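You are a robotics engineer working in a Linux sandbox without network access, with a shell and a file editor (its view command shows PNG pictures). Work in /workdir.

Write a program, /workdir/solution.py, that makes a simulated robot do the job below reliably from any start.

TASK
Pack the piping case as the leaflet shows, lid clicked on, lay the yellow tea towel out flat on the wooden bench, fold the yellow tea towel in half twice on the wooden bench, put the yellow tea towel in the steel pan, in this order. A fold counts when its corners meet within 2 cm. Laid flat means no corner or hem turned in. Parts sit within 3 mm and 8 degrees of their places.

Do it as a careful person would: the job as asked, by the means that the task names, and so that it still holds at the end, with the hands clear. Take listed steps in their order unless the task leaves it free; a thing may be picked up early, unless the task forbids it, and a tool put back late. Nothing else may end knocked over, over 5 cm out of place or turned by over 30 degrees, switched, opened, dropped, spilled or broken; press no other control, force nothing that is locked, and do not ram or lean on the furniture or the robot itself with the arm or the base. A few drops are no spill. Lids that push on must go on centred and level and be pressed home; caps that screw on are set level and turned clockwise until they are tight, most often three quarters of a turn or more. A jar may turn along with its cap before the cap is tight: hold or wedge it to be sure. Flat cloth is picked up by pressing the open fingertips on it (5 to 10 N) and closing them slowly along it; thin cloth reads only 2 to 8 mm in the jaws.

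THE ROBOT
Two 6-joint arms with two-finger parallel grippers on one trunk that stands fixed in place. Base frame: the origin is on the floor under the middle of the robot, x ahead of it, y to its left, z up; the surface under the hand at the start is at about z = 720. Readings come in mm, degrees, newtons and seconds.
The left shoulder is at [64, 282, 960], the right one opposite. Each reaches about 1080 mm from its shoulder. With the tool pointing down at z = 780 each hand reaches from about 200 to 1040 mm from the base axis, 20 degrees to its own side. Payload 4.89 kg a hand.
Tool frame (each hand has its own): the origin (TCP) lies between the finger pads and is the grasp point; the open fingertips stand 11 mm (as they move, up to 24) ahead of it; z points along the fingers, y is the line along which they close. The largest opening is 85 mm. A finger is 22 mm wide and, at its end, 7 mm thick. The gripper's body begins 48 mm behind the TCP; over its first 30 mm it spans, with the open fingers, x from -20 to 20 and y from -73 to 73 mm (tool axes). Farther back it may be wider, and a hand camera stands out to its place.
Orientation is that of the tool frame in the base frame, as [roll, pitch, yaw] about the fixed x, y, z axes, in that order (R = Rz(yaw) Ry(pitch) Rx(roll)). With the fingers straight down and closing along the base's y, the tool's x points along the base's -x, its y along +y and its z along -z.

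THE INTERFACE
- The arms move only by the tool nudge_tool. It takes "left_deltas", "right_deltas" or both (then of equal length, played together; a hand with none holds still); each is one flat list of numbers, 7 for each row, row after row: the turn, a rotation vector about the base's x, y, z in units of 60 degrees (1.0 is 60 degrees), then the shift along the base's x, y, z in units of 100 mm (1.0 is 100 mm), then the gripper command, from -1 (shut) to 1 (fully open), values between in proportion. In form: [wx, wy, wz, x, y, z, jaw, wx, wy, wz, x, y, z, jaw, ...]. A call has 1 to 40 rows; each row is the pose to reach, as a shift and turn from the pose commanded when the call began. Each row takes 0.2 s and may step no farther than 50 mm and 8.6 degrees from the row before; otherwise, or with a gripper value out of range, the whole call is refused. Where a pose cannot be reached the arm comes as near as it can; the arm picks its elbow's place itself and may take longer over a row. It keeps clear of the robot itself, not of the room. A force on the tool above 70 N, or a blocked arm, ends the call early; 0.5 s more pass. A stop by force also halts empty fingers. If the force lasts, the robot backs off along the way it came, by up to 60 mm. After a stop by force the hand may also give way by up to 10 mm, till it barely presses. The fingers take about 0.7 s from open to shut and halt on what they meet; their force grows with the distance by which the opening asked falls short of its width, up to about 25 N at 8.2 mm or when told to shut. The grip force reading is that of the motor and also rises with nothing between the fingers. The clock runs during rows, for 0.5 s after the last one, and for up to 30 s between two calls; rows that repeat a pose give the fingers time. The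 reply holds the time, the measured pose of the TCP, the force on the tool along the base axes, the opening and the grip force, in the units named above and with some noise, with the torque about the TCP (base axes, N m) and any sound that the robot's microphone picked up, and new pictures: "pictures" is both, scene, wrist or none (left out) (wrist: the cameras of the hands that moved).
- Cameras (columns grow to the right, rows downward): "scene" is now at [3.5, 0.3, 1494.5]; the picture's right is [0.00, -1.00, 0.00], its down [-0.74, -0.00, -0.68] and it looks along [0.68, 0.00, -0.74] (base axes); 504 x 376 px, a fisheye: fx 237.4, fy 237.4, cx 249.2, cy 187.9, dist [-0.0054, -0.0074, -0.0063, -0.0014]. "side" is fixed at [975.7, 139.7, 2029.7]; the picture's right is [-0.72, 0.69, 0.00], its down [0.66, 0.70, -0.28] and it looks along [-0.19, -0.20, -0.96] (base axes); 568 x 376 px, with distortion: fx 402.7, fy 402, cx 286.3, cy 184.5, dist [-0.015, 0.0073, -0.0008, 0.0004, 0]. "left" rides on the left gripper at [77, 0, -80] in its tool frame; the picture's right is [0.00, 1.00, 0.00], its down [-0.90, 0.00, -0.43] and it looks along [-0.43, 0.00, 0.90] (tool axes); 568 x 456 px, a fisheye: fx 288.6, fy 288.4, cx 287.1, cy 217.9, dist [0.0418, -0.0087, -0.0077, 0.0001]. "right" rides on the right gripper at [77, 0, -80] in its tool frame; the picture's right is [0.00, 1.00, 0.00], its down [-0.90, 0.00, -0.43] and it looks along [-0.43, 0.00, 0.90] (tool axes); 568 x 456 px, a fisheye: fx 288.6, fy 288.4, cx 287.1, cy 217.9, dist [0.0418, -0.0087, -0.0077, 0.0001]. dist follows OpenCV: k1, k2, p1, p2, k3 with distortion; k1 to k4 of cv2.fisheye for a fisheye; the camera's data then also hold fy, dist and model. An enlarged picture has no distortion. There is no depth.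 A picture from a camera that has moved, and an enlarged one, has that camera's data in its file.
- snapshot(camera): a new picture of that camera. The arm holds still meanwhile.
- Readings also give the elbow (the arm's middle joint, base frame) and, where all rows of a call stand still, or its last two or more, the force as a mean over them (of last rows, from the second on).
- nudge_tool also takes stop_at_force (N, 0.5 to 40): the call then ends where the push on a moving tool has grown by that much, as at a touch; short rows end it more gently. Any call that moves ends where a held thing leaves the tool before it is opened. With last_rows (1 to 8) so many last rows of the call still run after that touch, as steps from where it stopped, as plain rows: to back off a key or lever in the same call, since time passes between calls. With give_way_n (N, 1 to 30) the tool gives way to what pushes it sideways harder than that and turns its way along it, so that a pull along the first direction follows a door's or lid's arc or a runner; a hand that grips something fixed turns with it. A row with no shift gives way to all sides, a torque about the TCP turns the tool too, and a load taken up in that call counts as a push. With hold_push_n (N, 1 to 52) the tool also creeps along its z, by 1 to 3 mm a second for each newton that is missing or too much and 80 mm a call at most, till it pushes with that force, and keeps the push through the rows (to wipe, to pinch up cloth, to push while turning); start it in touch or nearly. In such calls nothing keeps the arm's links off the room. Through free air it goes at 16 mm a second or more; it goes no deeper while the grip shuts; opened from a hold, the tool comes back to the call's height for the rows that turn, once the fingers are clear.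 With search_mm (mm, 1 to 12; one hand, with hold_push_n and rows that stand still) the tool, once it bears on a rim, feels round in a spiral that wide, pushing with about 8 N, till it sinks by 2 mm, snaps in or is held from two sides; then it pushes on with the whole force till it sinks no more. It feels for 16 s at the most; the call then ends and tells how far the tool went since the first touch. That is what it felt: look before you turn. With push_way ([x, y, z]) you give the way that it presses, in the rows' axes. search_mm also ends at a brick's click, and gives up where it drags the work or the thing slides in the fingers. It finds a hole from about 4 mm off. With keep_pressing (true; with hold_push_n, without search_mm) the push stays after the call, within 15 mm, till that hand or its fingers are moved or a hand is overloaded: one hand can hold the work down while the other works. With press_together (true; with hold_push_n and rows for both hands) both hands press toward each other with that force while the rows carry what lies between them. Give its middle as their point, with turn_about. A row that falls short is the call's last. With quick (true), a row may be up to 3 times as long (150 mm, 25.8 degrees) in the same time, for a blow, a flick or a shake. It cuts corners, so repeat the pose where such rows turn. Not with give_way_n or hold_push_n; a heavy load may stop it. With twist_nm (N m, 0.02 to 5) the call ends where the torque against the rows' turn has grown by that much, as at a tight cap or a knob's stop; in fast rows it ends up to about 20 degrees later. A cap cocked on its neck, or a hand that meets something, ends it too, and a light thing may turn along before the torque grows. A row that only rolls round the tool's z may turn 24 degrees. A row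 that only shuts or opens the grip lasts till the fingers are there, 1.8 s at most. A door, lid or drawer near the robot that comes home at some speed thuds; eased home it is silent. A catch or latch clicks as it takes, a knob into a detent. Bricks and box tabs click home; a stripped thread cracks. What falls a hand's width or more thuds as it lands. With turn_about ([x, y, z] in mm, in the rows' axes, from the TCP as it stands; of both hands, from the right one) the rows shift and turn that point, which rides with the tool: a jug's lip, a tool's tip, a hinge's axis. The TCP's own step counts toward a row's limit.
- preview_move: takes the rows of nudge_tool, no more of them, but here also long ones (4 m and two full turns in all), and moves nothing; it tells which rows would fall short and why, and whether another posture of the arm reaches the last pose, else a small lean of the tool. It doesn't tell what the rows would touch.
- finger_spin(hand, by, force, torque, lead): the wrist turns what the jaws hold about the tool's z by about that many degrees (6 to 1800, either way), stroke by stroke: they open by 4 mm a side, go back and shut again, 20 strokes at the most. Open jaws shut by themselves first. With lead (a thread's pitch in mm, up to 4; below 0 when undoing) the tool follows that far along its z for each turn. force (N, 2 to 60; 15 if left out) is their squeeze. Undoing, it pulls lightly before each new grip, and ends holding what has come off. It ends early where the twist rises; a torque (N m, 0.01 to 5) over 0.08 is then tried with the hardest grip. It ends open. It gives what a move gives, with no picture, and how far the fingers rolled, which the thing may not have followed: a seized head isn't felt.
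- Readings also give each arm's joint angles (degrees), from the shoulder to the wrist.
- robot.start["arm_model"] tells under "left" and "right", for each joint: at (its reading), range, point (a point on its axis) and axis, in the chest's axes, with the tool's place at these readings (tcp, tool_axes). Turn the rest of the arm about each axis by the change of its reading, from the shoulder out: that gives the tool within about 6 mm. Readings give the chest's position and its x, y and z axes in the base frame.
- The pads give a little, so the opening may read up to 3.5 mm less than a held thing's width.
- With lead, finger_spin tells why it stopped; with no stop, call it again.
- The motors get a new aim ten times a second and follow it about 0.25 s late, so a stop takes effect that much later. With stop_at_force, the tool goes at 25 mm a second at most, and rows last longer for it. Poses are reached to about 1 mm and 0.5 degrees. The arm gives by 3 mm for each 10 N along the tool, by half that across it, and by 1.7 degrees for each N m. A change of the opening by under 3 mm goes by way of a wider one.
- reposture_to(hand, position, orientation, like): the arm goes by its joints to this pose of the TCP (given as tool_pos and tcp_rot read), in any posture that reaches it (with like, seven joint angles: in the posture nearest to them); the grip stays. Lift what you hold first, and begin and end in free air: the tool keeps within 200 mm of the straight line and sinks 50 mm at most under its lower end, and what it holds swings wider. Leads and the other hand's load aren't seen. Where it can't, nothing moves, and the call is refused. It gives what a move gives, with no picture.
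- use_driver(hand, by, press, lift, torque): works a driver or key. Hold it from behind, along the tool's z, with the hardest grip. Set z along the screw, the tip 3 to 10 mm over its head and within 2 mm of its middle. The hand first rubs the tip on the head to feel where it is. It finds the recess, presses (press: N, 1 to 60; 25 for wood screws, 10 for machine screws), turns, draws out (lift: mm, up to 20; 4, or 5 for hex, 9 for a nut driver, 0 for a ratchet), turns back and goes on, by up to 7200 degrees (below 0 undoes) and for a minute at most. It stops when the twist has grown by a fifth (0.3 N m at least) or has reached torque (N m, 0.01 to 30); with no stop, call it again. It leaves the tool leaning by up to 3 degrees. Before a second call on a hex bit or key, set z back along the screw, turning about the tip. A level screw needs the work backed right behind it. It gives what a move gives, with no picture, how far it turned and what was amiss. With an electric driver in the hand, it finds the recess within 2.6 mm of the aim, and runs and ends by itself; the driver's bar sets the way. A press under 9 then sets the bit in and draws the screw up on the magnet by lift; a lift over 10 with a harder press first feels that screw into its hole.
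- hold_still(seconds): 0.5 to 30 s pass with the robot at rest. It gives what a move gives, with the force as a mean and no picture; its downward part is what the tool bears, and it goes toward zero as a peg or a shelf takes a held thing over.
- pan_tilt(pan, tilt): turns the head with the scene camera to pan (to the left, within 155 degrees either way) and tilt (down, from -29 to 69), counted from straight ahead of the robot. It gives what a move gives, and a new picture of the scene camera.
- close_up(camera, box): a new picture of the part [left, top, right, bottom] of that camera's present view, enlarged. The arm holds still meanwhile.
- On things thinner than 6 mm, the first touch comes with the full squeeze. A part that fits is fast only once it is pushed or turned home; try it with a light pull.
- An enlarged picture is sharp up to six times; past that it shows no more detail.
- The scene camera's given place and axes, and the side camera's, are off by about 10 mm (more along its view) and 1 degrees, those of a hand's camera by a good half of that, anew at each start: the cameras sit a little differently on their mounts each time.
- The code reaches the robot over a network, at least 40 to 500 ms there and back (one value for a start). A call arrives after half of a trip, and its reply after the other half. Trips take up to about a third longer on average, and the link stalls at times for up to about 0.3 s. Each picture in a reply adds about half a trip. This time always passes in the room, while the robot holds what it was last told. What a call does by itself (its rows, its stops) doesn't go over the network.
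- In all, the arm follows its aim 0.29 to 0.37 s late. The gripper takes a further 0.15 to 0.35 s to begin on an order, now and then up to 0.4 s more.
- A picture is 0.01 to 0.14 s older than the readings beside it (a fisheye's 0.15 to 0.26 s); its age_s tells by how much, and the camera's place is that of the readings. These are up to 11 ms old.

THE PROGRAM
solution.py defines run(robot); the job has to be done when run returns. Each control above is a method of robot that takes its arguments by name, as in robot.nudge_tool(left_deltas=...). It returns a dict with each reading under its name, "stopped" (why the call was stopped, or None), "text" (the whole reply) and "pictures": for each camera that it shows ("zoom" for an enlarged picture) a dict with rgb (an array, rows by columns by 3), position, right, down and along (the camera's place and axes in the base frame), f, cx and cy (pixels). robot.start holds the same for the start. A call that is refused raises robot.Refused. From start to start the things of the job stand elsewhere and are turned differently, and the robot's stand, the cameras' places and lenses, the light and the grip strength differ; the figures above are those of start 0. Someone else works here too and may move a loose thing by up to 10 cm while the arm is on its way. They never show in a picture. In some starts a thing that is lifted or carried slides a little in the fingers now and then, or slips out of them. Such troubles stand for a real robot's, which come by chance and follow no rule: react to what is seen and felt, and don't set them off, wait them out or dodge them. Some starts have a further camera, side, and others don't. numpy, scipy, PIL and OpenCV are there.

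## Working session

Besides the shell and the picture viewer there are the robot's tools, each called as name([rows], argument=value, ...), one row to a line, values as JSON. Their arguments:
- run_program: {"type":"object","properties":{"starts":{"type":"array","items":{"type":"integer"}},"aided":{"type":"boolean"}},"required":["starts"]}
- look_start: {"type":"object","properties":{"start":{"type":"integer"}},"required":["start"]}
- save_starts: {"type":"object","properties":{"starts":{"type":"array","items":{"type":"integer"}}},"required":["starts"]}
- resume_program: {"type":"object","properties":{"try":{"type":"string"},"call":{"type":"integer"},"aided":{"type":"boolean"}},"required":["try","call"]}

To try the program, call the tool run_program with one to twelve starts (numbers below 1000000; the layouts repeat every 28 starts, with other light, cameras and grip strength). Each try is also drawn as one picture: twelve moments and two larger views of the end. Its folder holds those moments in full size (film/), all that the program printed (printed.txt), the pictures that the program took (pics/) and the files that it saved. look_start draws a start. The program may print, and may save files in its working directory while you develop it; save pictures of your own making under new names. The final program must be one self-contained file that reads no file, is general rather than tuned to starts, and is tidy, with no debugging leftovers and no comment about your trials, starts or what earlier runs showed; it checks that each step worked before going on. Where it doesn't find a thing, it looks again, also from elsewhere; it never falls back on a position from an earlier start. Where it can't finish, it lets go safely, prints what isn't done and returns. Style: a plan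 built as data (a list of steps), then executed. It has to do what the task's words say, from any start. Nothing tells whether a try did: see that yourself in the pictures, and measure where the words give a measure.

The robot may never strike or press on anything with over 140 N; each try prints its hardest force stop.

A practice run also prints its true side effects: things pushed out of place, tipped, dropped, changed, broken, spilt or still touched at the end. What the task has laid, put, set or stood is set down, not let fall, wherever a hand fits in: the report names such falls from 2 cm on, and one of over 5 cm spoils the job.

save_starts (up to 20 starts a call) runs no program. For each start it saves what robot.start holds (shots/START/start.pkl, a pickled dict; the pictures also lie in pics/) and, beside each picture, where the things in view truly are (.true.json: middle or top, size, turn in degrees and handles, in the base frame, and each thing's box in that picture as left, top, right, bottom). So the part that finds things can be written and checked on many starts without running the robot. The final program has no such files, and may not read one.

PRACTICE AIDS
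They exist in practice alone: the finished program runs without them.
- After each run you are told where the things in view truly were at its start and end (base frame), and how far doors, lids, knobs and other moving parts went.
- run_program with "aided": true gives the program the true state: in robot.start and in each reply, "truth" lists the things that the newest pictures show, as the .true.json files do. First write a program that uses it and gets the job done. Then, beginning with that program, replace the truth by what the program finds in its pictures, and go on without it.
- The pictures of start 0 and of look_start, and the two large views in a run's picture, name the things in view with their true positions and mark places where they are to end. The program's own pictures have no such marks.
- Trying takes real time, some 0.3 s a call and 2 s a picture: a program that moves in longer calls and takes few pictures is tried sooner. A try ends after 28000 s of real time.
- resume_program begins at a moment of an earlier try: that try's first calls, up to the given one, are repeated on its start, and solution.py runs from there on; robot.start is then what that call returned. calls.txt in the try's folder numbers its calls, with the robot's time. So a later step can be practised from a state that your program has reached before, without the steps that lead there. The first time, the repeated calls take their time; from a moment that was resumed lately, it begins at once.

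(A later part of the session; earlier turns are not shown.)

```bash
cd /workdir && wc -l src/*.py && cat src/a_base.py src/b_kin.py src/c_body.py
```

```text
  122 src/a_base.py
   71 src/b_kin.py
  108 src/c_body.py
  231 src/d_rig.py
  154 src/e_cam.py
  145 src/f_fit.py
  441 src/g_survey.py
  489 src/h_case.py
 1761 total
import copy
import math
import time
from dataclasses import dataclass, field

import cv2
import numpy as np
from scipy import ndimage
from scipy.optimize import least_squares, linear_sum_assignment
from scipy.spatial.transform import Rotation

HANDS = ("left", "right")
UP = np.array([0.0, 0.0, 1.0])
FULL_OPENING = 85.0


class Failed(Exception):
    """A step could not be done."""


# ---------------------------------------------------------------- geometry

def unit(v):
    v = np.asarray(v, float)
    return v / max(np.linalg.norm(v), 1e-9)


def dist(a, b):
    return float(np.linalg.norm(np.asarray(a, float) - np.asarray(b, float)))


def wrap(angle, period=360.0):
    return (angle + period / 2) % period - period / 2


def ramp(x, zero, one):
    return np.clip((x - zero) / (one - zero), 0, 1)


def heading(angle):
    return np.array([math.cos(math.radians(angle)), math.sin(math.radians(angle)), 0.0])


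def bearing(v):
    return math.degrees(math.atan2(v[1], v[0]))


def at_height(xy, z):
    return np.array([xy[0], xy[1], z], float)


def turn(axis, angle):
    return rotation(unit(axis) * angle)


def turn_between(r0, r1):
    """Rotation vector in degrees, in base axes, that takes r0 to r1."""
    return Rotation.from_matrix(r1 @ r0.T).as_rotvec(degrees=True)


def rotation(vector):
    return Rotation.from_rotvec(vector, degrees=True).as_matrix()


def tilt_of(axis):
    return math.degrees(math.acos(np.clip(axis[2], -1, 1)))


def pointing_down(yaw, lean=0.0):
    """Tool axes with the camera looking along `yaw`; a positive lean swings the fingers that way."""
    return turn(UP, yaw) @ turn([0, 1, 0], -lean) @ np.diag([-1.0, 1.0, -1.0])


def finger_reach(opening):
    """How far the fingertips stand ahead of the TCP."""
    return 24.0 - 13.2 * (max(opening - 12.0, 0.0) / 73.0) ** 2.2


@dataclass
class Pose:
    p: np.ndarray
    r: np.ndarray

    def shifted(self, by):
        return Pose(self.p + np.asarray(by, float), self.r)

    def advanced(self, by):
        return Pose(self.p + self.r[:, 2] * by, self.r)

    def toward(self, other, share):
        return Pose(self.p + (other.p - self.p) * share, rotation(turn_between(self.r, other.r) * share) @ self.r)

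    def carrying(self, inner):
        """The pose that `inner`, given in this frame, has in the base frame."""
        return Pose(self.to_base(inner.p), self.r @ inner.r)

    def inverse(self):
        return Pose(-self.p @ self.r, self.r.T)

    def to_base(self, points):
        return np.asarray(points, float) @ self.r.T + self.p

    def to_local(self, points):
        return (np.asarray(points, float) - self.p) @ self.r


def stacked(poses):
    return np.array([q.p for q in poses]), np.array([q.r for q in poses])


def line(start, goal, step=15.0):
    """Closely spaced poses after start, up to goal."""
    count = int(max(dist(start.p, goal.p) / step, np.linalg.norm(turn_between(start.r, goal.r)) / 5)) + 1
    return [start.toward(goal, (k + 1) / count) for k in range(count)]


def other(hand):
    return HANDS[1 - HANDS.index(hand)]


def circle(radius, z=0.0, count=24):
    return np.array([at_height(heading(360 * k / count) * radius, z) for k in range(count)])
# ---------------------------------------------------------------- the arms' kinematics

class Arm:
    """Closed-form kinematics of one arm, elbow up and wrist outward as it starts."""

    UPPER, FORE, OFFSET, WRIST, TOOL = 425.0, 392.0, 134.0, 100.0, 242.0
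    JOINT_MARGIN = np.array([3.0, 3.0, 12.0, 4.0, 3.0, 3.0])
    WRIST_BEND = (18.0, 158.0)

    def __init__(self, hand, start):
        model = start["arm_model"][hand]
        self.mirror = np.array([1.0, 1.0 if hand == "left" else -1.0, 1.0])
        self.base = np.array(start["chest position"]) + model["point"][0]
        ranges = np.delete(np.array(model["range"]), 2, axis=0)
        self.low = ranges[:, 0] + self.JOINT_MARGIN
        self.high = ranges[:, 1] - self.JOINT_MARGIN
        self.low[4], self.high[4] = self.WRIST_BEND

    def solve(self, p, r):
        """For n poses: joint angles (n, 6), whether each is within reach, and the joints' places (n, 6, 3)."""
        x, z = r[:, :, 0] * self.mirror, r[:, :, 2] * self.mirror
        wrist = (p - self.base) * self.mirror - self.TOOL * z
        span = np.maximum(np.hypot(wrist[:, 0], wrist[:, 1]), 1.0)
        swing = np.arctan2(wrist[:, 1], wrist[:, 0]) + np.arcsin(np.minimum(self.OFFSET / span, 1.0))
        out = np.stack([np.cos(swing), np.sin(swing), 0 * swing], 1)
        side = np.cross(UP, out)
        link = np.cross(z, side)
        link /= np.maximum(np.linalg.norm(link, axis=1, keepdims=True), 1e-9)
        knuckle = wrist - self.WRIST * link + self.OFFSET * side
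        ahead, above = np.sum(knuckle * out, 1), knuckle[:, 2]
        cosine = (ahead ** 2 + above ** 2 - self.UPPER ** 2 - self.FORE ** 2) / (2 * self.UPPER * self.FORE)
        bend = np.arccos(np.clip(cosine, -1, 1))
        rise = np.arctan2(ahead, above) - np.arctan2(self.FORE * np.sin(bend), self.UPPER + self.FORE * np.cos(bend))
        pitch = np.degrees(rise + bend - np.arctan2(np.sum(link * out, 1), link[:, 2])) + 90
        roll = np.arctan2(np.sum(np.cross(link, x) * z, 1), -np.sum(link * x, 1))
        joints = np.stack([-np.degrees(swing), np.degrees(rise), np.degrees(bend), wrap(pitch - 104) + 104,
                           np.degrees(np.arccos(np.clip(-np.sum(z * side, 1), -1, 1))), np.degrees(roll)], 1)
        fits = np.all((joints >= self.low) & (joints <= self.high), 1) & (span > self.OFFSET + 60)
        elbow = self.UPPER * (np.sin(rise)[:, None] * out + np.cos(rise)[:, None] * UP)
        inward = -self.OFFSET * side
        places = np.stack([inward, elbow + inward, elbow, knuckle, knuckle + inward, wrist], 1)
        return joints, fits, places * self.mirror + self.base

    def joints(self, pose):
        return self.solve(pose.p[None], pose.r[None])[0][0]

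    def pose(self, joints):
        swing, rise, bend, pitch, lean, roll = joints
        out = heading(-swing)
        side = np.cross(UP, out)
        upper, fore, link = (turn(side, a) @ UP for a in (rise, rise + bend, rise + bend + 90 - pitch))
        z = turn(link, lean) @ -side
        x = turn(-z, roll) @ -link
        p = self.UPPER * upper + self.FORE * fore - self.OFFSET * side + self.WRIST * link + self.TOOL * z
        x, z = x * self.mirror, z * self.mirror
        return Pose(p * self.mirror + self.base, np.column_stack([x, np.cross(z, x), z]))

    def fits(self, poses):
        """Which of these poses are within reach."""
        return self.solve(*stacked(poses))[1]

    def follows(self, poses):
        """Whether the arm can follow these closely spaced poses without a jump of any joint."""
        joints, fits, _ = self.solve(*stacked(poses))
        return bool(fits[1:].all() and np.abs(np.diff(joints, axis=0, prepend=joints[:1])).max() < 45)

    def swing(self, start, goal):
        """The poses passed when all joints turn evenly from start to goal."""
        first, last = self.joints(start), self.joints(goal)
        count = int(np.abs(last - first).max() / 3) + 2
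        return [self.pose(first + (last - first) * s) for s in np.linspace(0, 1, count + 1)[1:-1]] + [goal]
# ---------------------------------------------------------------- keeping clear of things

@dataclass
class Box:
    pose: Pose
    size: np.ndarray

    @staticmethod
    def standing(xy, yaw, size, floor):
        return Box(Pose(at_height(xy, floor + size[2] / 2), turn(UP, yaw)), np.array(size, float))

    @property
    def yaw(self):
        return bearing(self.pose.r[:, 0])

    @property
    def top(self):
        return self.pose.p[2] + self.size[2] / 2

    def distance(self, points):
        """Signed distance of points from the box."""
        beyond = np.abs(self.pose.to_local(points)) - self.size / 2
        return np.linalg.norm(np.maximum(beyond, 0), axis=-1) + np.minimum(beyond.max(-1), 0)

    def plan_distance(self, points):
        """Signed distance from the box's outline, seen from above."""
        beyond = np.abs((np.asarray(points)[..., :2] - self.pose.p[:2]) @ self.pose.r[:2, :2]) - self.size[:2] / 2
        return np.linalg.norm(np.maximum(beyond, 0), axis=-1) + np.minimum(beyond.max(-1), 0)

    def corners(self, margin=0.0):
        signs = np.array([[x, y, z] for x in (-1, 1) for y in (-1, 1) for z in (-1, 1)])
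        return self.pose.to_base(signs * (self.size / 2 + margin))

    def outline(self, z=None):
        signs = np.array([[1, 1, 1], [-1, 1, 1], [-1, -1, 1], [1, -1, 1]])
        corners = self.pose.to_base(signs * self.size / 2)
        if z is not None:
            corners[:, 2] = z
        return corners


@dataclass
class Cone:
    """A round thing, straight up to its shoulder and tapering from there; the pose is that of its foot."""

    pose: Pose
    radius: float
    shoulder: float
    height: float
    nose: float

    @property
    def axis(self):
        return self.pose.r[:, 2]

    @property
    def middle(self):
        return self.pose.advanced(self.height / 2).p

    def distance(self, points):
        local = self.pose.to_local(points)
        aside, along = np.hypot(local[..., 0], local[..., 1]) - self.radius, local[..., 2]
        slope = math.atan2(self.radius - self.nose, self.height - self.shoulder)
        aside = np.maximum(aside, aside * math.cos(slope) + (along - self.shoulder) * math.sin(slope))
        along = np.maximum(-along, along - self.height)
        return np.hypot(np.maximum(aside, 0), np.maximum(along, 0)) + np.minimum(np.maximum(aside, along), 0)

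    def plan_distance(self, points):
        spread = self.radius + self.height / 4 * np.linalg.norm(self.axis[:2])
        return np.linalg.norm(np.asarray(points)[..., :2] - self.middle[:2], axis=-1) - spread

    def corners(self, margin=0.0):
        return self.pose.to_base(np.vstack([circle(self.radius + margin, -margin), circle(self.radius + margin, self.shoulder),
                                            circle(self.nose + margin, self.height + margin, 12)]))


def hand_spheres(opening):
    """The gripper and its camera as rows of x, y, z, radius in the tool frame."""
    end, half = finger_reach(opening), opening / 2
    finger = [(x, half + 3.5, end - 4.5, 4.5) for x in (-7, 0, 7)]
    finger += [(x, half + y, end - back, r) for x in (-6, 6) for y, back, r in ((5, 16, 5.5), (6, 29, 6.5))]
    finger += [(0, half + 9, end - 45, 12), (0, 22 + 0.8 * half, end - 62, 16), (0, 41 + 0.36 * half, -70, 20),
               (0, 14, -72, 23), (22, 18, -94, 24), (-22, 18, -94, 24)]
    camera = [(80, 9, -88, 19), (80, -9, -88, 19), (52, 0, -104, 16)]
    stem = [(0, 0, -108, 38), (0, 0, -140, 39), (0, 0, -172, 40), (0, 0, -205, 42)]
    return np.array(finger + [(x, -y, z, r) for x, y, z, r in finger] + camera + stem, float)


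def body_spheres(arm, poses, opening, load=()):
    """Centres (poses, spheres, 3) and radii of a whole arm; `load` holds spheres that ride with the tool."""
    p, r = stacked(poses)
    riding = np.vstack([hand_spheres(opening), np.reshape(load, (-1, 4))])
    centres, radii = [np.einsum("nij,sj->nsi", r, riding[:, :3]) + p[:, None]], [riding[:, 3]]
    places = arm.solve(p, r)[2]
    for first, last, shares, radius in ((0, 1, np.linspace(0, 1, 7), 66), (2, 3, np.linspace(0, 1, 9), 50),
                                        (3, 4, (0.4, 0.8, 1.15), 46), (4, 5, (0.5, 1.0, 1.2), 46)):
        for share in shares:
            centres.append(places[:, None, first] * (1 - share) + places[:, None, last] * share)
            radii.append([radius])
    return np.concatenate(centres, 1), np.concatenate(radii)


def gap_between(first, second):
    """For each pose, the least gap between two sets of spheres, leaving out the small ones."""
    (a, ra), (b, rb) = first, second
    a, ra, b, rb = a[:, ra > 6], ra[ra > 6], b[:, rb > 6], rb[rb > 6]
    squares = np.sum(a * a, 2)[:, :, None] + np.sum(b * b, 2)[:, None] - 2 * a @ b.transpose(0, 2, 1)
    return (np.sqrt(np.maximum(squares, 0)) - ra[:, None] - rb).min((1, 2))
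```

```bash
cd /workdir && cat src/d_rig.py
```

```text
# ---------------------------------------------------------------- moving the robot

class Dropped(Failed):
    """What a hand held has left it."""


class Blocked(Failed):
    """A move is not possible, or did not get to its end."""


@dataclass
class Outcome:
    touched: bool
    sounds: str


class Rig:
    """The robot's controls, with a record of where its arms are and what they have to keep clear of."""

    ARM_GAP = 14.0

    def __init__(self, robot):
        self.robot = robot
        self.reading = robot.start
        self.arms = {hand: Arm(hand, robot.start) for hand in HANDS}
        self.opening = {hand: self.width(hand) if self.width(hand) > 8 else 0.0 for hand in HANDS}
        self.mounts = {camera: np.zeros(6) for camera in HANDS + ("scene",)}
        self.floor = 720.0
        chest = np.array(robot.start["chest position"])
        self.things = {"trunk": Box(Pose(chest + [-40, 0, 0], np.eye(3)), np.array([200.0, 200.0, 1300.0]))}

    # ---- readings

    def pose(self, hand):
        axes = Rotation.from_euler("xyz", self.reading[hand + "_tcp_rot"], degrees=True).as_matrix()
        return Pose(np.array(self.reading[hand + "_tool_pos"], float), axes)

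    def fingertips(self, hand):
        return self.pose(hand).advanced(finger_reach(self.width(hand))).p

    def width(self, hand):
        return float(self.reading[hand + "_gripper_width"])

    def spread(self, hand):
        """How far apart the fingers are, or are about to be."""
        return max(self.opening[hand], self.width(hand))

    def force(self, hand):
        return np.array(self.reading.get(hand + "_mean force", self.reading[hand + "_ft_force"]), float)

    def picture(self, camera):
        return self.robot.snapshot(camera=camera)["pictures"][camera]

    def look(self, camera):
        """A new picture, with the robot's own parts marked as hidden."""
        return self.view_of(camera, self.picture(camera))

    def close_up(self, camera, box, masked=True):
        reply = self.robot.close_up(camera=camera, box=[int(round(v)) for v in box])
        return self.view_of(camera, reply["pictures"]["zoom"], masked)

    def view_of(self, camera, picture, masked=True):
        view = View(camera, picture, self.mounts[camera])
        for hand in HANDS:
            centres, radii = body_spheres(self.arms[hand], [self.pose(hand)], self.width(hand))
            view.hide(centres[0], radii)
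        if masked and camera in HANDS:
            view.hide_gripper(self.pose(camera), self.width(camera), 1.5 if self.mounts[camera].any() else 8.0)
        return view

    # ---- what is in the way

    def clearance(self, hand, poses, opening=None, load=(), ignore=()):
        """For each pose, the least gap between the arm and the room."""
        opening = self.spread(hand) if opening is None else opening
        centres, radii = body_spheres(self.arms[hand], poses, opening, load)
        gaps = centres[..., 2] - self.floor
        if "bench" in ignore:
            gaps = np.where(radii > 7, gaps, np.inf)
        for name, box in self.things.items():
            if name not in ignore:
                gaps = np.minimum(gaps, box.distance(centres))
        return (gaps - radii).min(1)

    def arm_gap(self, tracks):
        """For each row of the hands' tracks, the gap between the arms; a hand without a track stands still."""
        return gap_between(*(body_spheres(self.arms[hand], tracks.get(hand, [self.pose(hand)]), self.spread(hand))
                             for hand in HANDS))

    def can_follow(self, hand, poses, margin, with_other=True, **how):
        if not self.arms[hand].follows(poses) or self.clearance(hand, poses, **how).min() < margin:
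            return False
        gaps = self.arm_gap({hand: poses}) if with_other else [np.inf] * 2
        return min(gaps) > min(self.ARM_GAP, gaps[0] - 2) and gaps[-1] > self.ARM_GAP

    # ---- moves

    def play(self, rows, **options):
        """Sends rows of (pose, opening) for one hand or both, in as many calls as it takes."""
        origin = {hand: self.pose(hand) for hand in rows}
        count, sounds = len(next(iter(rows.values()))), ""
        for first in range(0, count, 40):
            deltas = {}
            for hand, track in rows.items():
                numbers = []
                for pose, opening in track[first:first + 40]:
                    numbers += [*turn_between(origin[hand].r, pose.r) / 60, *(pose.p - origin[hand].p) / 100,
                                np.clip(2 * opening / FULL_OPENING - 1, -1, 1)]
                    self.opening[hand] = opening
                deltas[hand + "_deltas"] = [float(v) for v in numbers]
                origin[hand] = pose
            reply = self.reading = self.robot.nudge_tool(pictures="none", **deltas, **options)
            sounds += str(reply.get("heard", ""))
            stopped = reply["stopped"] or ""
            if "held thing" in stopped:
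                raise Dropped(stopped)
            if "as much as was asked" in stopped or (stopped and "search_mm" in options):
                return Outcome(True, sounds)
            if stopped or "out of reach" in reply["text"]:
                raise Blocked(stopped or "a pose was out of reach")
        return Outcome(False, sounds)

    def move(self, tracks, speed=45.0, opening=None, settle=0, **options):
        """Follows waypoints, as many for each hand, at up to `speed` mm a row, easing in and out."""
        tracks = {hand: [self.pose(hand)] + list(track) for hand, track in tracks.items()}
        legs = np.max([[max(dist(a.p, b.p) / speed, np.linalg.norm(turn_between(a.r, b.r)) / 7.5, 1e-6)
                        for a, b in zip(track, track[1:])] for track in tracks.values()], 0)
        marks = np.concatenate([[0], np.cumsum(legs)])
        easing = [0.4, 0.75] if speed > 12 and marks[-1] > 1.5 else []
        steps = easing + [1.0] * max(math.ceil(marks[-1] - 2 * sum(easing)), 0 if easing else 1) + easing[::-1]
        places = np.interp(np.cumsum(steps) / sum(steps) * marks[-1], marks, np.arange(len(marks)))
        rows = {}
        for hand, track in tracks.items():
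            jaw = self.opening[hand] if opening is None else opening
            legs = np.minimum(places.astype(int), len(track) - 2)
            rows[hand] = [(track[k].toward(track[k + 1], s - k), jaw) for k, s in zip(legs, places)]
            rows[hand] += rows[hand][-1:] * settle
        return self.play(rows, **options)

    def shift(self, hand, by, **how):
        return self.move({hand: [self.pose(hand).shifted(by)]}, **how)

    def jaws(self, hands, opening, over=1, wait=0, **options):
        """Opens or shuts the fingers evenly over some rows, in place."""
        return self.play({hand: [(self.pose(hand), self.opening[hand] + (opening - self.opening[hand]) * min(k / over, 1))
                                 for k in range(1, over + wait + 1)] for hand in hands}, **options)

    def route(self, hand, goal, start=None, margin=12.0, with_other=True, **how):
        """A clear way to goal, as low as will do; None if there is none."""
        arm, start = self.arms[hand], start or self.pose(hand)
        ends = self.clearance(hand, [start, goal], **how)
        if not arm.fits([goal])[0] or ends[1] < 0:
            return None
        for level in self.floor + np.array([0, 90, 130, 180, 250, 330, 420]):
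            up, down = self._raised(arm, start, level), self._raised(arm, goal, level)
            if up is None or down is None:
                continue
            rise, across, fall = [start] + line(start, up), arm.swing(up, down), line(down, goal)
            path = rise + across + fall
            needed = np.minimum(margin, [min(ends[k] + 0.15 * dist(q.p, end.p) - 1 for k, end in enumerate((start, goal)))
                                         for q in path])
            if self.can_follow(hand, path, -np.inf, with_other, **how) and \
                    (self.clearance(hand, path, **how) >= needed).all():
                return path[1:]
        return None

    @staticmethod
    def _raised(arm, pose, level):
        """The pose lifted to a level, and drawn in or out as far as the arm needs to reach it."""
        if pose.p[2] >= level:
            return pose
        inward = unit((arm.base - pose.p) * [1, 1, 0])
        options = [Pose(at_height(pose.p + inward * by, level), pose.r) for by in (0, 20, 45, 80, 130, 200, -40, -90)]
        fits = arm.fits(options)
        return options[int(np.argmax(fits))] if fits.any() else None

    def travel(self, hand, goal, speed=45.0, opening=None, settle=0, **how):
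        """Goes to goal by a clear way; the other arm, if it holds nothing, withdraws first."""
        if self.is_empty(other(hand)):
            self.park(other(hand))
        path = self.route(hand, goal, opening=max(self.spread(hand), opening or 0), **how)
        if path is None:
            raise Blocked(f"the {hand} hand has no clear way")
        self.move({hand: path}, speed, opening, settle)

    def travel_to_any(self, options, opening=None, margin=15.0, speed=45.0, **how):
        """Goes to the first of these (hand, pose) that can be reached, and tells which hand went; else None."""
        usable = np.zeros(len(options), bool)
        for hand in HANDS:
            own = [k for k, option in enumerate(options) if option[0] == hand]
            if own:
                poses = [options[k][1] for k in own]
                usable[own] = self.arms[hand].fits(poses) & (self.clearance(hand, poses, opening, **how) > margin)
        for k in np.flatnonzero(usable)[:8]:
            try:
                self.travel(*options[k], speed, opening, settle=1, **how)
                return options[k][0]
            except Blocked:
                continue
        return None

    def look_at(self, target, distance, hands=HANDS, yaw=None, slant=0.0, aim=14.0):
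        """A picture of the target from as near to this view as a hand can get; None if no hand can."""
        ranked = []
        for hand in hands:
            away = np.asarray(target) - self.arms[hand].base
            for tilt in slant + np.arange(0, 60 - slant, 8.0):
                for swing in (0, 25, -25, 50, -50, 80, -80, 115, -115, 180):
                    for farther in (1.0, 1.2, 1.5, 2.0):
                        pose = camera_pose(target, distance * farther, (bearing(away) if yaw is None else yaw) + swing, tilt, aim)
                        cost = tilt + 0.25 * abs(swing) + 30 * farther + np.linalg.norm(away) / 25
                        ranked.append((cost, hand, pose))
        hand = self.travel_to_any([option[1:] for option in sorted(ranked, key=lambda option: option[0])], FULL_OPENING)
        return hand and self.look(hand)

    def is_empty(self, hand):
        return self.opening[hand] > 5

    def resting_pose(self, hand):
        arm = self.arms[hand]
        return Pose(arm.base + np.array([330, 170, 170]) * arm.mirror, pointing_down(20 * arm.mirror[1]))

    def is_parked(self, hand):
        return dist(self.pose(hand).p, self.resting_pose(hand).p) < 10

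    def park(self, hand):
        if not self.is_parked(hand):
            path = self.route(hand, self.resting_pose(hand))
            if path is None:
                raise Blocked(f"the {hand} hand has no clear way back")
            self.move({hand: path})
```

```bash
cd /workdir && cat src/e_cam.py src/f_fit.py
```

```text
# ---------------------------------------------------------------- pictures

@dataclass
class Sheet:
    """A level grid of pixels: columns along the frame's x, rows along its y."""

    frame: Pose
    size: tuple
    scale: float

    @staticmethod
    def around(centre, size, scale, yaw=0.0):
        return Sheet(Pose(np.array(centre, float), turn(UP, yaw)), size, scale)

    @property
    def shape(self):
        return int(self.size[1] / self.scale), int(self.size[0] / self.scale)

    def to_base(self, pixels):
        flat = (np.asarray(pixels, float) - (np.array(self.shape[::-1]) - 1) / 2) * self.scale
        return self.frame.p + flat @ self.frame.r[:, :2].T

    def to_pixels(self, points):
        flat = (np.asarray(points, float)[..., :2] - self.frame.p[:2]) @ self.frame.r[:2, :2]
        return flat / self.scale + (np.array(self.shape[::-1]) - 1) / 2

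    def points(self):
        return self.to_base(np.dstack(np.meshgrid(np.arange(self.shape[1]), np.arange(self.shape[0]))))


class View:
    """A picture and its camera. `mount` is the camera's measured offset from where it is said to be."""

    def __init__(self, camera, picture, mount):
        self.camera = camera
        self.rgb = np.ascontiguousarray(picture["rgb"])
        axes = np.column_stack([picture["right"], picture["down"], picture["along"]])
        self.given = Pose(np.array(picture["position"], float), Rotation.from_matrix(axes).as_matrix())
        self.focal = np.array([picture["f"], picture.get("fy", picture["f"])], float)
        self.centre = np.array([picture["cx"], picture["cy"]], float)
        self.fisheye = np.array(picture["dist"], float) if picture.get("model") == "fisheye" else None
        self.remount(mount)
        self.hidden = np.zeros(self.rgb.shape[:2], np.uint8)
        if self.fisheye is not None:
            rows, columns = np.indices(self.hidden.shape)
            self.hidden[np.hypot(columns - self.centre[0], rows - self.centre[1]) > 1.04 * self.focal[0]] = 1
        self.hue, self.saturation, value = cv2.split(cv2.cvtColor(self.rgb.astype(np.float32) / 255, cv2.COLOR_RGB2HSV))
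        timber = (abs(self.hue - 31) < 9) & (abs(self.saturation - 0.48) < 0.2) & (value > 0.4)
        plenty = timber.mean() > 0.03
        self.brightness = value / (np.median(value[timber]) if plenty else 0.78)
        self.wood_saturation = np.percentile(self.saturation[timber], 80) if plenty else 0.6

    def remount(self, mount):
        self.pose = self.given.carrying(Pose(mount[:3], rotation(mount[3:])))

    def _bent(self, angle):
        return angle * np.polyval([*self.fisheye[::-1], 1.0], angle ** 2)

    def project(self, points):
        local = self.pose.to_local(points)
        if self.fisheye is None:
            return local[..., :2] / np.maximum(local[..., 2:], 1e-3) * self.focal + self.centre
        aside = np.maximum(np.linalg.norm(local[..., :2], axis=-1, keepdims=True), 1e-9)
        angle = np.arctan2(aside, local[..., 2:])
        return local[..., :2] / aside * np.where(angle < 1.3, self._bent(angle), 2 * angle) * self.focal + self.centre

    def rays(self, pixels):
        flat = (np.asarray(pixels, float) - self.centre) / self.focal
        if self.fisheye is None:
            local = np.concatenate([flat, np.ones_like(flat[..., :1])], -1)
        else:
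            aside = np.maximum(np.linalg.norm(flat, axis=-1, keepdims=True), 1e-9)
            angles = np.linspace(0, 1.3, 400)
            angle = np.interp(aside, self._bent(angles), angles)
            local = np.concatenate([flat / aside * np.sin(angle), np.cos(angle)], -1)
        return (local / np.linalg.norm(local, axis=-1, keepdims=True)) @ self.pose.r.T

    def on_level(self, pixels, z):
        rays = self.rays(pixels)
        return self.pose.p + rays * (z - self.pose.p[2]) / np.minimum(rays[..., 2:], -1e-3)

    def cast(self, points, z):
        """Where the camera sees these points against the level z."""
        away = np.asarray(points, float) - self.pose.p
        return self.pose.p + away * (z - self.pose.p[2]) / np.minimum(away[..., 2:], -1e-3)

    def sample(self, image, pixels, nearest=False, outside=0):
        """The image's values at any array of pixel places."""
        pixels = np.asarray(pixels, np.float32)
        grid = pixels if pixels.ndim == 3 else pixels.reshape(-1, 1, 2)
        values = cv2.remap(image, grid, None, cv2.INTER_NEAREST if nearest else cv2.INTER_LINEAR,
                           borderMode=cv2.BORDER_CONSTANT, borderValue=outside)
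        return values.reshape(pixels.shape[:-1] + image.shape[2:])

    def sees(self, points):
        return self.sample(self.hidden, self.project(points), nearest=True, outside=1) == 0

    def flatten(self, sheet, image=None):
        """The picture as it would lie on the sheet, and where on the sheet it sees anything."""
        pixels = self.project(sheet.points())
        seen = self.sample(self.hidden, pixels, nearest=True, outside=1) == 0
        return self.sample(self.rgb if image is None else image, pixels), seen

    def box_around(self, points):
        """The square of pixels that holds these points, moved into the picture."""
        pixels = self.project(points)
        low, high, limit = pixels.min(0), pixels.max(0), np.array(self.rgb.shape[1::-1]) - 1
        side = min(max((high - low).max(), limit[0] / 6), limit.min())
        corner = np.clip((low + high - side) / 2, 0, limit - side)
        return [*corner, *(corner + side)]

    def hide(self, centres, radii):
        """Marks what lies behind these spheres as hidden."""
        ring = np.stack([np.cos(np.arange(12) * np.pi / 6), np.sin(np.arange(12) * np.pi / 6)], 1)
        for centre, radius in zip(centres, radii):
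            away = centre - self.pose.p
            if np.linalg.norm(away) > max(1.5 * radius, 135) and unit(away) @ self.pose.r[:, 2] > 0.3:
                across = unit(np.cross(away, self.pose.r[:, 0]))
                self._hide_hull(centre + ring @ np.array([across, unit(np.cross(away, across))]) * (1.15 * radius + 4))

    def without(self, solids):
        """The same view with these convex solids, given by their corners, marked as hidden too."""
        view = copy.copy(self)
        view.hidden = self.hidden.copy()
        for corners in solids:
            corners = corners[corners[:, 2] < self.pose.p[2] - 10]
            if len(corners) > 2:
                rim = Rim(self, corners, 8.0)
                cv2.fillPoly(view.hidden, [np.clip(self.project(rim.points), -3000, 3000).astype(np.int32)], 1)
        return view

    def hide_gripper(self, tool, opening, slack):
        """Marks what lies behind the camera's own gripper as hidden."""
        end, half = finger_reach(opening), opening / 2
        for side in (-1, 1):
            stations = [(12 + slack, half - slack, half + 8 + slack, end + slack),
                        (12 + slack, half - slack, half + 17 + slack, end - 36),
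                        (20 + slack, 0.6 * half - slack, 38 + 0.9 * half, end - 62), (23, 0, 64 + 0.4 * half, -75)]
            for pair in zip(stations, stations[1:]):
                self._hide_hull(tool.to_base([(x * s, y * side, z) for x, inner, outer, z in pair
                                              for s in (-1, 1) for y in (inner, outer)]))
        self._hide_hull(tool.to_base([(x, y, z) for x in (-22, 22) for y in (-34, 34) for z in (-48, -75)]))

    def _hide_hull(self, points):
        pixels = np.clip(self.project(points), -3000, 3000).astype(np.int32)
        cv2.fillConvexPoly(self.hidden, cv2.convexHull(pixels), 1)


def camera_pose(target, distance, yaw, slant=0.0, aim=14.0):
    """The tool pose from which its camera sees `target` that far away, `slant` degrees off straight down
    toward `yaw`, and `aim` degrees above the picture's middle, well clear of the fingers."""
    axes = pointing_down(yaw, slant + aim - 25.5)
    sight = heading(yaw) * math.sin(math.radians(slant)) - UP * math.cos(math.radians(slant))
    return Pose(np.asarray(target, float) - sight * distance - axes @ [77.0, 0.0, -80.0], axes)
# ---------------------------------------------------------------- finding shapes in pictures

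def wood(view):
    return ramp(abs(view.hue - 31), 14, 10) * ramp(abs(view.saturation - 0.52), 0.34, 0.26) * ramp(view.brightness, 0.3, 0.45)


def pale(view):
    return ramp(view.saturation, 0.26, 0.18) * ramp(view.brightness, 0.5, 0.65)


def dark_grey(view):
    return ramp(view.saturation, 0.36, 0.26) * ramp(view.brightness, 0.75, 0.6)


def colourless(view):
    return ramp(view.saturation, 0.28, 0.18)


def merged(views, sheet, measure):
    """A measure of the pictures on the sheet, as their mean by how steeply each looks; and where any of them sees."""
    points, total, weights = sheet.points(), np.zeros(sheet.shape), np.full(sheet.shape, 1e-9)
    for view in views:
        values, seen = view.flatten(sheet, measure(view).astype(np.float32))
        away = view.pose.p - points
        weight = seen * away[..., 2] ** 2 / np.sum(away ** 2, -1) ** 2 * 1e5
        total, weights = total + values * weight, weights + weight
    return (total / weights).astype(np.float32), weights > 1e-6


def patch(length, width, at=(0.0, 0.0)):
    return lambda x, y: (abs(x - at[0]) <= length / 2) & (abs(y - at[1]) <= width / 2)


def border(length, width, thickness):
    return lambda x, y: patch(length + 2 * thickness, width + 2 * thickness)(x, y) & ~patch(length, width)(x, y)


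def match_stencil(views, area, measure, layers, radius, yaws, allowed=None):
    """Where on the area a shape fits best, as (x, y, yaw) and a score that is 1 for a perfect fit.

    Each layer holds a height, the part of the shape in which the measure is high, and the part in which it is low.
    """
    maps = []
    for z, _, _ in layers:
        values, seen = merged(views, Sheet(Pose(at_height(area.frame.p, z), area.frame.r), area.size, area.scale), measure)
        maps.append(((values - 0.5) * seen).astype(np.float32))
    steps = np.arange(-int(radius / area.scale), int(radius / area.scale) + 1) * area.scale
    offsets = np.dstack(np.meshgrid(steps, steps)) @ area.frame.r[:2, :2].T
    possible = True if allowed is None else allowed(area.points())
    best = (-np.inf, None)
    for yaw in yaws:
        x, y = np.moveaxis(offsets @ turn(UP, yaw)[:2, :2], -1, 0)
        score = 0.0
        for image, (_, high, low) in zip(maps, layers):
            high, low = high(x, y), low(x, y)
            kernel = (high / high.sum() - low / low.sum()).astype(np.float32)
            score = score + cv2.filter2D(image, -1, kernel, borderType=cv2.BORDER_CONSTANT) / len(layers)
        row, column = np.unravel_index(np.argmax(np.where(possible, score, -1)), area.shape)
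        if score[row, column] > best[0]:
            best = (float(score[row, column]), np.array([*area.to_base([column, row])[:2], yaw]))
    return best[1], best[0]


class Rim:
    """Evenly spaced points on the outline that a convex solid has in a view, cast on the solid's middle level."""

    def __init__(self, view, corners, spacing):
        self.view, self.z = view, float(corners[:, 2].mean())
        self.height = view.pose.p[2] - self.z
        cast = view.cast(corners, self.z)
        hull = cv2.convexHull(cast[:, :2].astype(np.float32), returnPoints=False)[:, 0]
        sides = cast[np.roll(hull, -1)] - cast[hull]
        lengths = np.maximum(np.linalg.norm(sides, axis=1), 1e-9)
        marks = np.concatenate([[0], np.cumsum(lengths)])
        count = int(np.clip(marks[-1] / spacing, 8, 600))
        side, self.share = np.divmod(np.interp((np.arange(count) + 0.5) / count * marks[-1], marks, range(len(marks))), 1)
        side = side.astype(int)
        self.first, self.second = hull[side], np.roll(hull, -1)[side]
        self.normals = np.cross(sides[side] / lengths[side, None], UP)
        self.points = self.placed(corners)

    def placed(self, corners):
        cast = self.view.cast(corners, self.z)
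        return cast[self.first] + (cast[self.second] - cast[self.first]) * self.share[:, None]

    def find_edges(self, reach, image):
        """Looks across the outline for the sharpest step in colour, or the sharpest fall of a measure."""
        view = self.view
        grain = dist(view.pose.p, self.points.mean(0)) / view.focal[0]
        reach, step = max(reach, 2 * grain), max(grain / 2, reach / 25)
        offsets = np.arange(-int(reach / step) - 3, int(reach / step) + 4) * step
        pixels = view.project(self.points[:, None] + self.normals[:, None] * offsets[:, None])
        change = 3.8 * ndimage.gaussian_filter1d(view.sample(image, pixels), 1.5, axis=1, order=1, mode="nearest")
        change = np.linalg.norm(change, axis=2) if image.ndim == 3 else -0.4 * change
        peak = np.argmax((change * (1 - 0.4 * (offsets / reach) ** 2))[:, 2:-2], 1) + 2
        before, at, after = (change[np.arange(len(peak)), peak + k] for k in (-1, 0, 1))
        shift = np.clip(0.5 * (after - before) / np.maximum(2 * at - before - after, 1e-6), -1, 1)
        self.pixels = view.project(self.points + self.normals * (offsets[peak] + shift * step)[:, None])
        self.seen = ~view.sample(view.hidden, pixels, nearest=True, outside=1).any(1)
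        self.weights = self.seen * ramp(at, 0.03, 0.12)
        self.noise = 0.3 * grain + 0.05

    def misses(self, corners):
        apart = np.sum((self.view.on_level(self.pixels, self.z) - self.placed(corners)) * self.normals, 1)
        return apart * self.height / (self.view.pose.p[2] - self.z)


@dataclass
class Fit:
    values: np.ndarray
    agreement: float
    coverage: float


def plain_colours(view):
    return view.rgb / 255


def fit_outline(views, solids, guess, spread, reaches, spacing, image=plain_colours, tolerance=1.0):
    """Moves a model till its outline lies on the pictures' edges.

    `solids` makes the model's convex parts from its values, which start at `guess` and are known to about `spread`.
    The result tells the share of the visible outline that has an edge within `tolerance`, and the share in view.
    """
    values, images = np.array(guess, float), [image(view).astype(np.float32) for view in views]
    if not views:
        return Fit(values, 0.0, 0.0)
    for reach in reaches:
        rims = [(k, Rim(view, corners, spacing), picture)
                for k, corners in enumerate(solids(values)) for view, picture in zip(views, images)]
        for _, rim, picture in rims:
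            rim.find_edges(reach, picture)

        def residuals(trial):
            parts, found = solids(trial), []
            for k, rim, _ in rims:
                miss, soft = rim.misses(parts[k]), max(reach / 4, 2 * rim.noise)
                found.append(np.sign(miss) * np.sqrt(rim.weights * np.log1p((miss / soft) ** 2)) * soft / rim.noise)
            return np.concatenate(found + [3 * (trial - guess) / spread])

        values = least_squares(residuals, values, x_scale=spread, max_nfev=8, xtol=1e-4).x
    parts = solids(values)
    close = np.concatenate([(abs(rim.misses(parts[k])) < tolerance + rim.noise) * rim.weights for k, rim, _ in rims])
    seen = np.concatenate([rim.seen for _, rim, _ in rims])
    return Fit(values, float(close.sum() / max(seen.sum(), 1)), float(seen.mean()))
```

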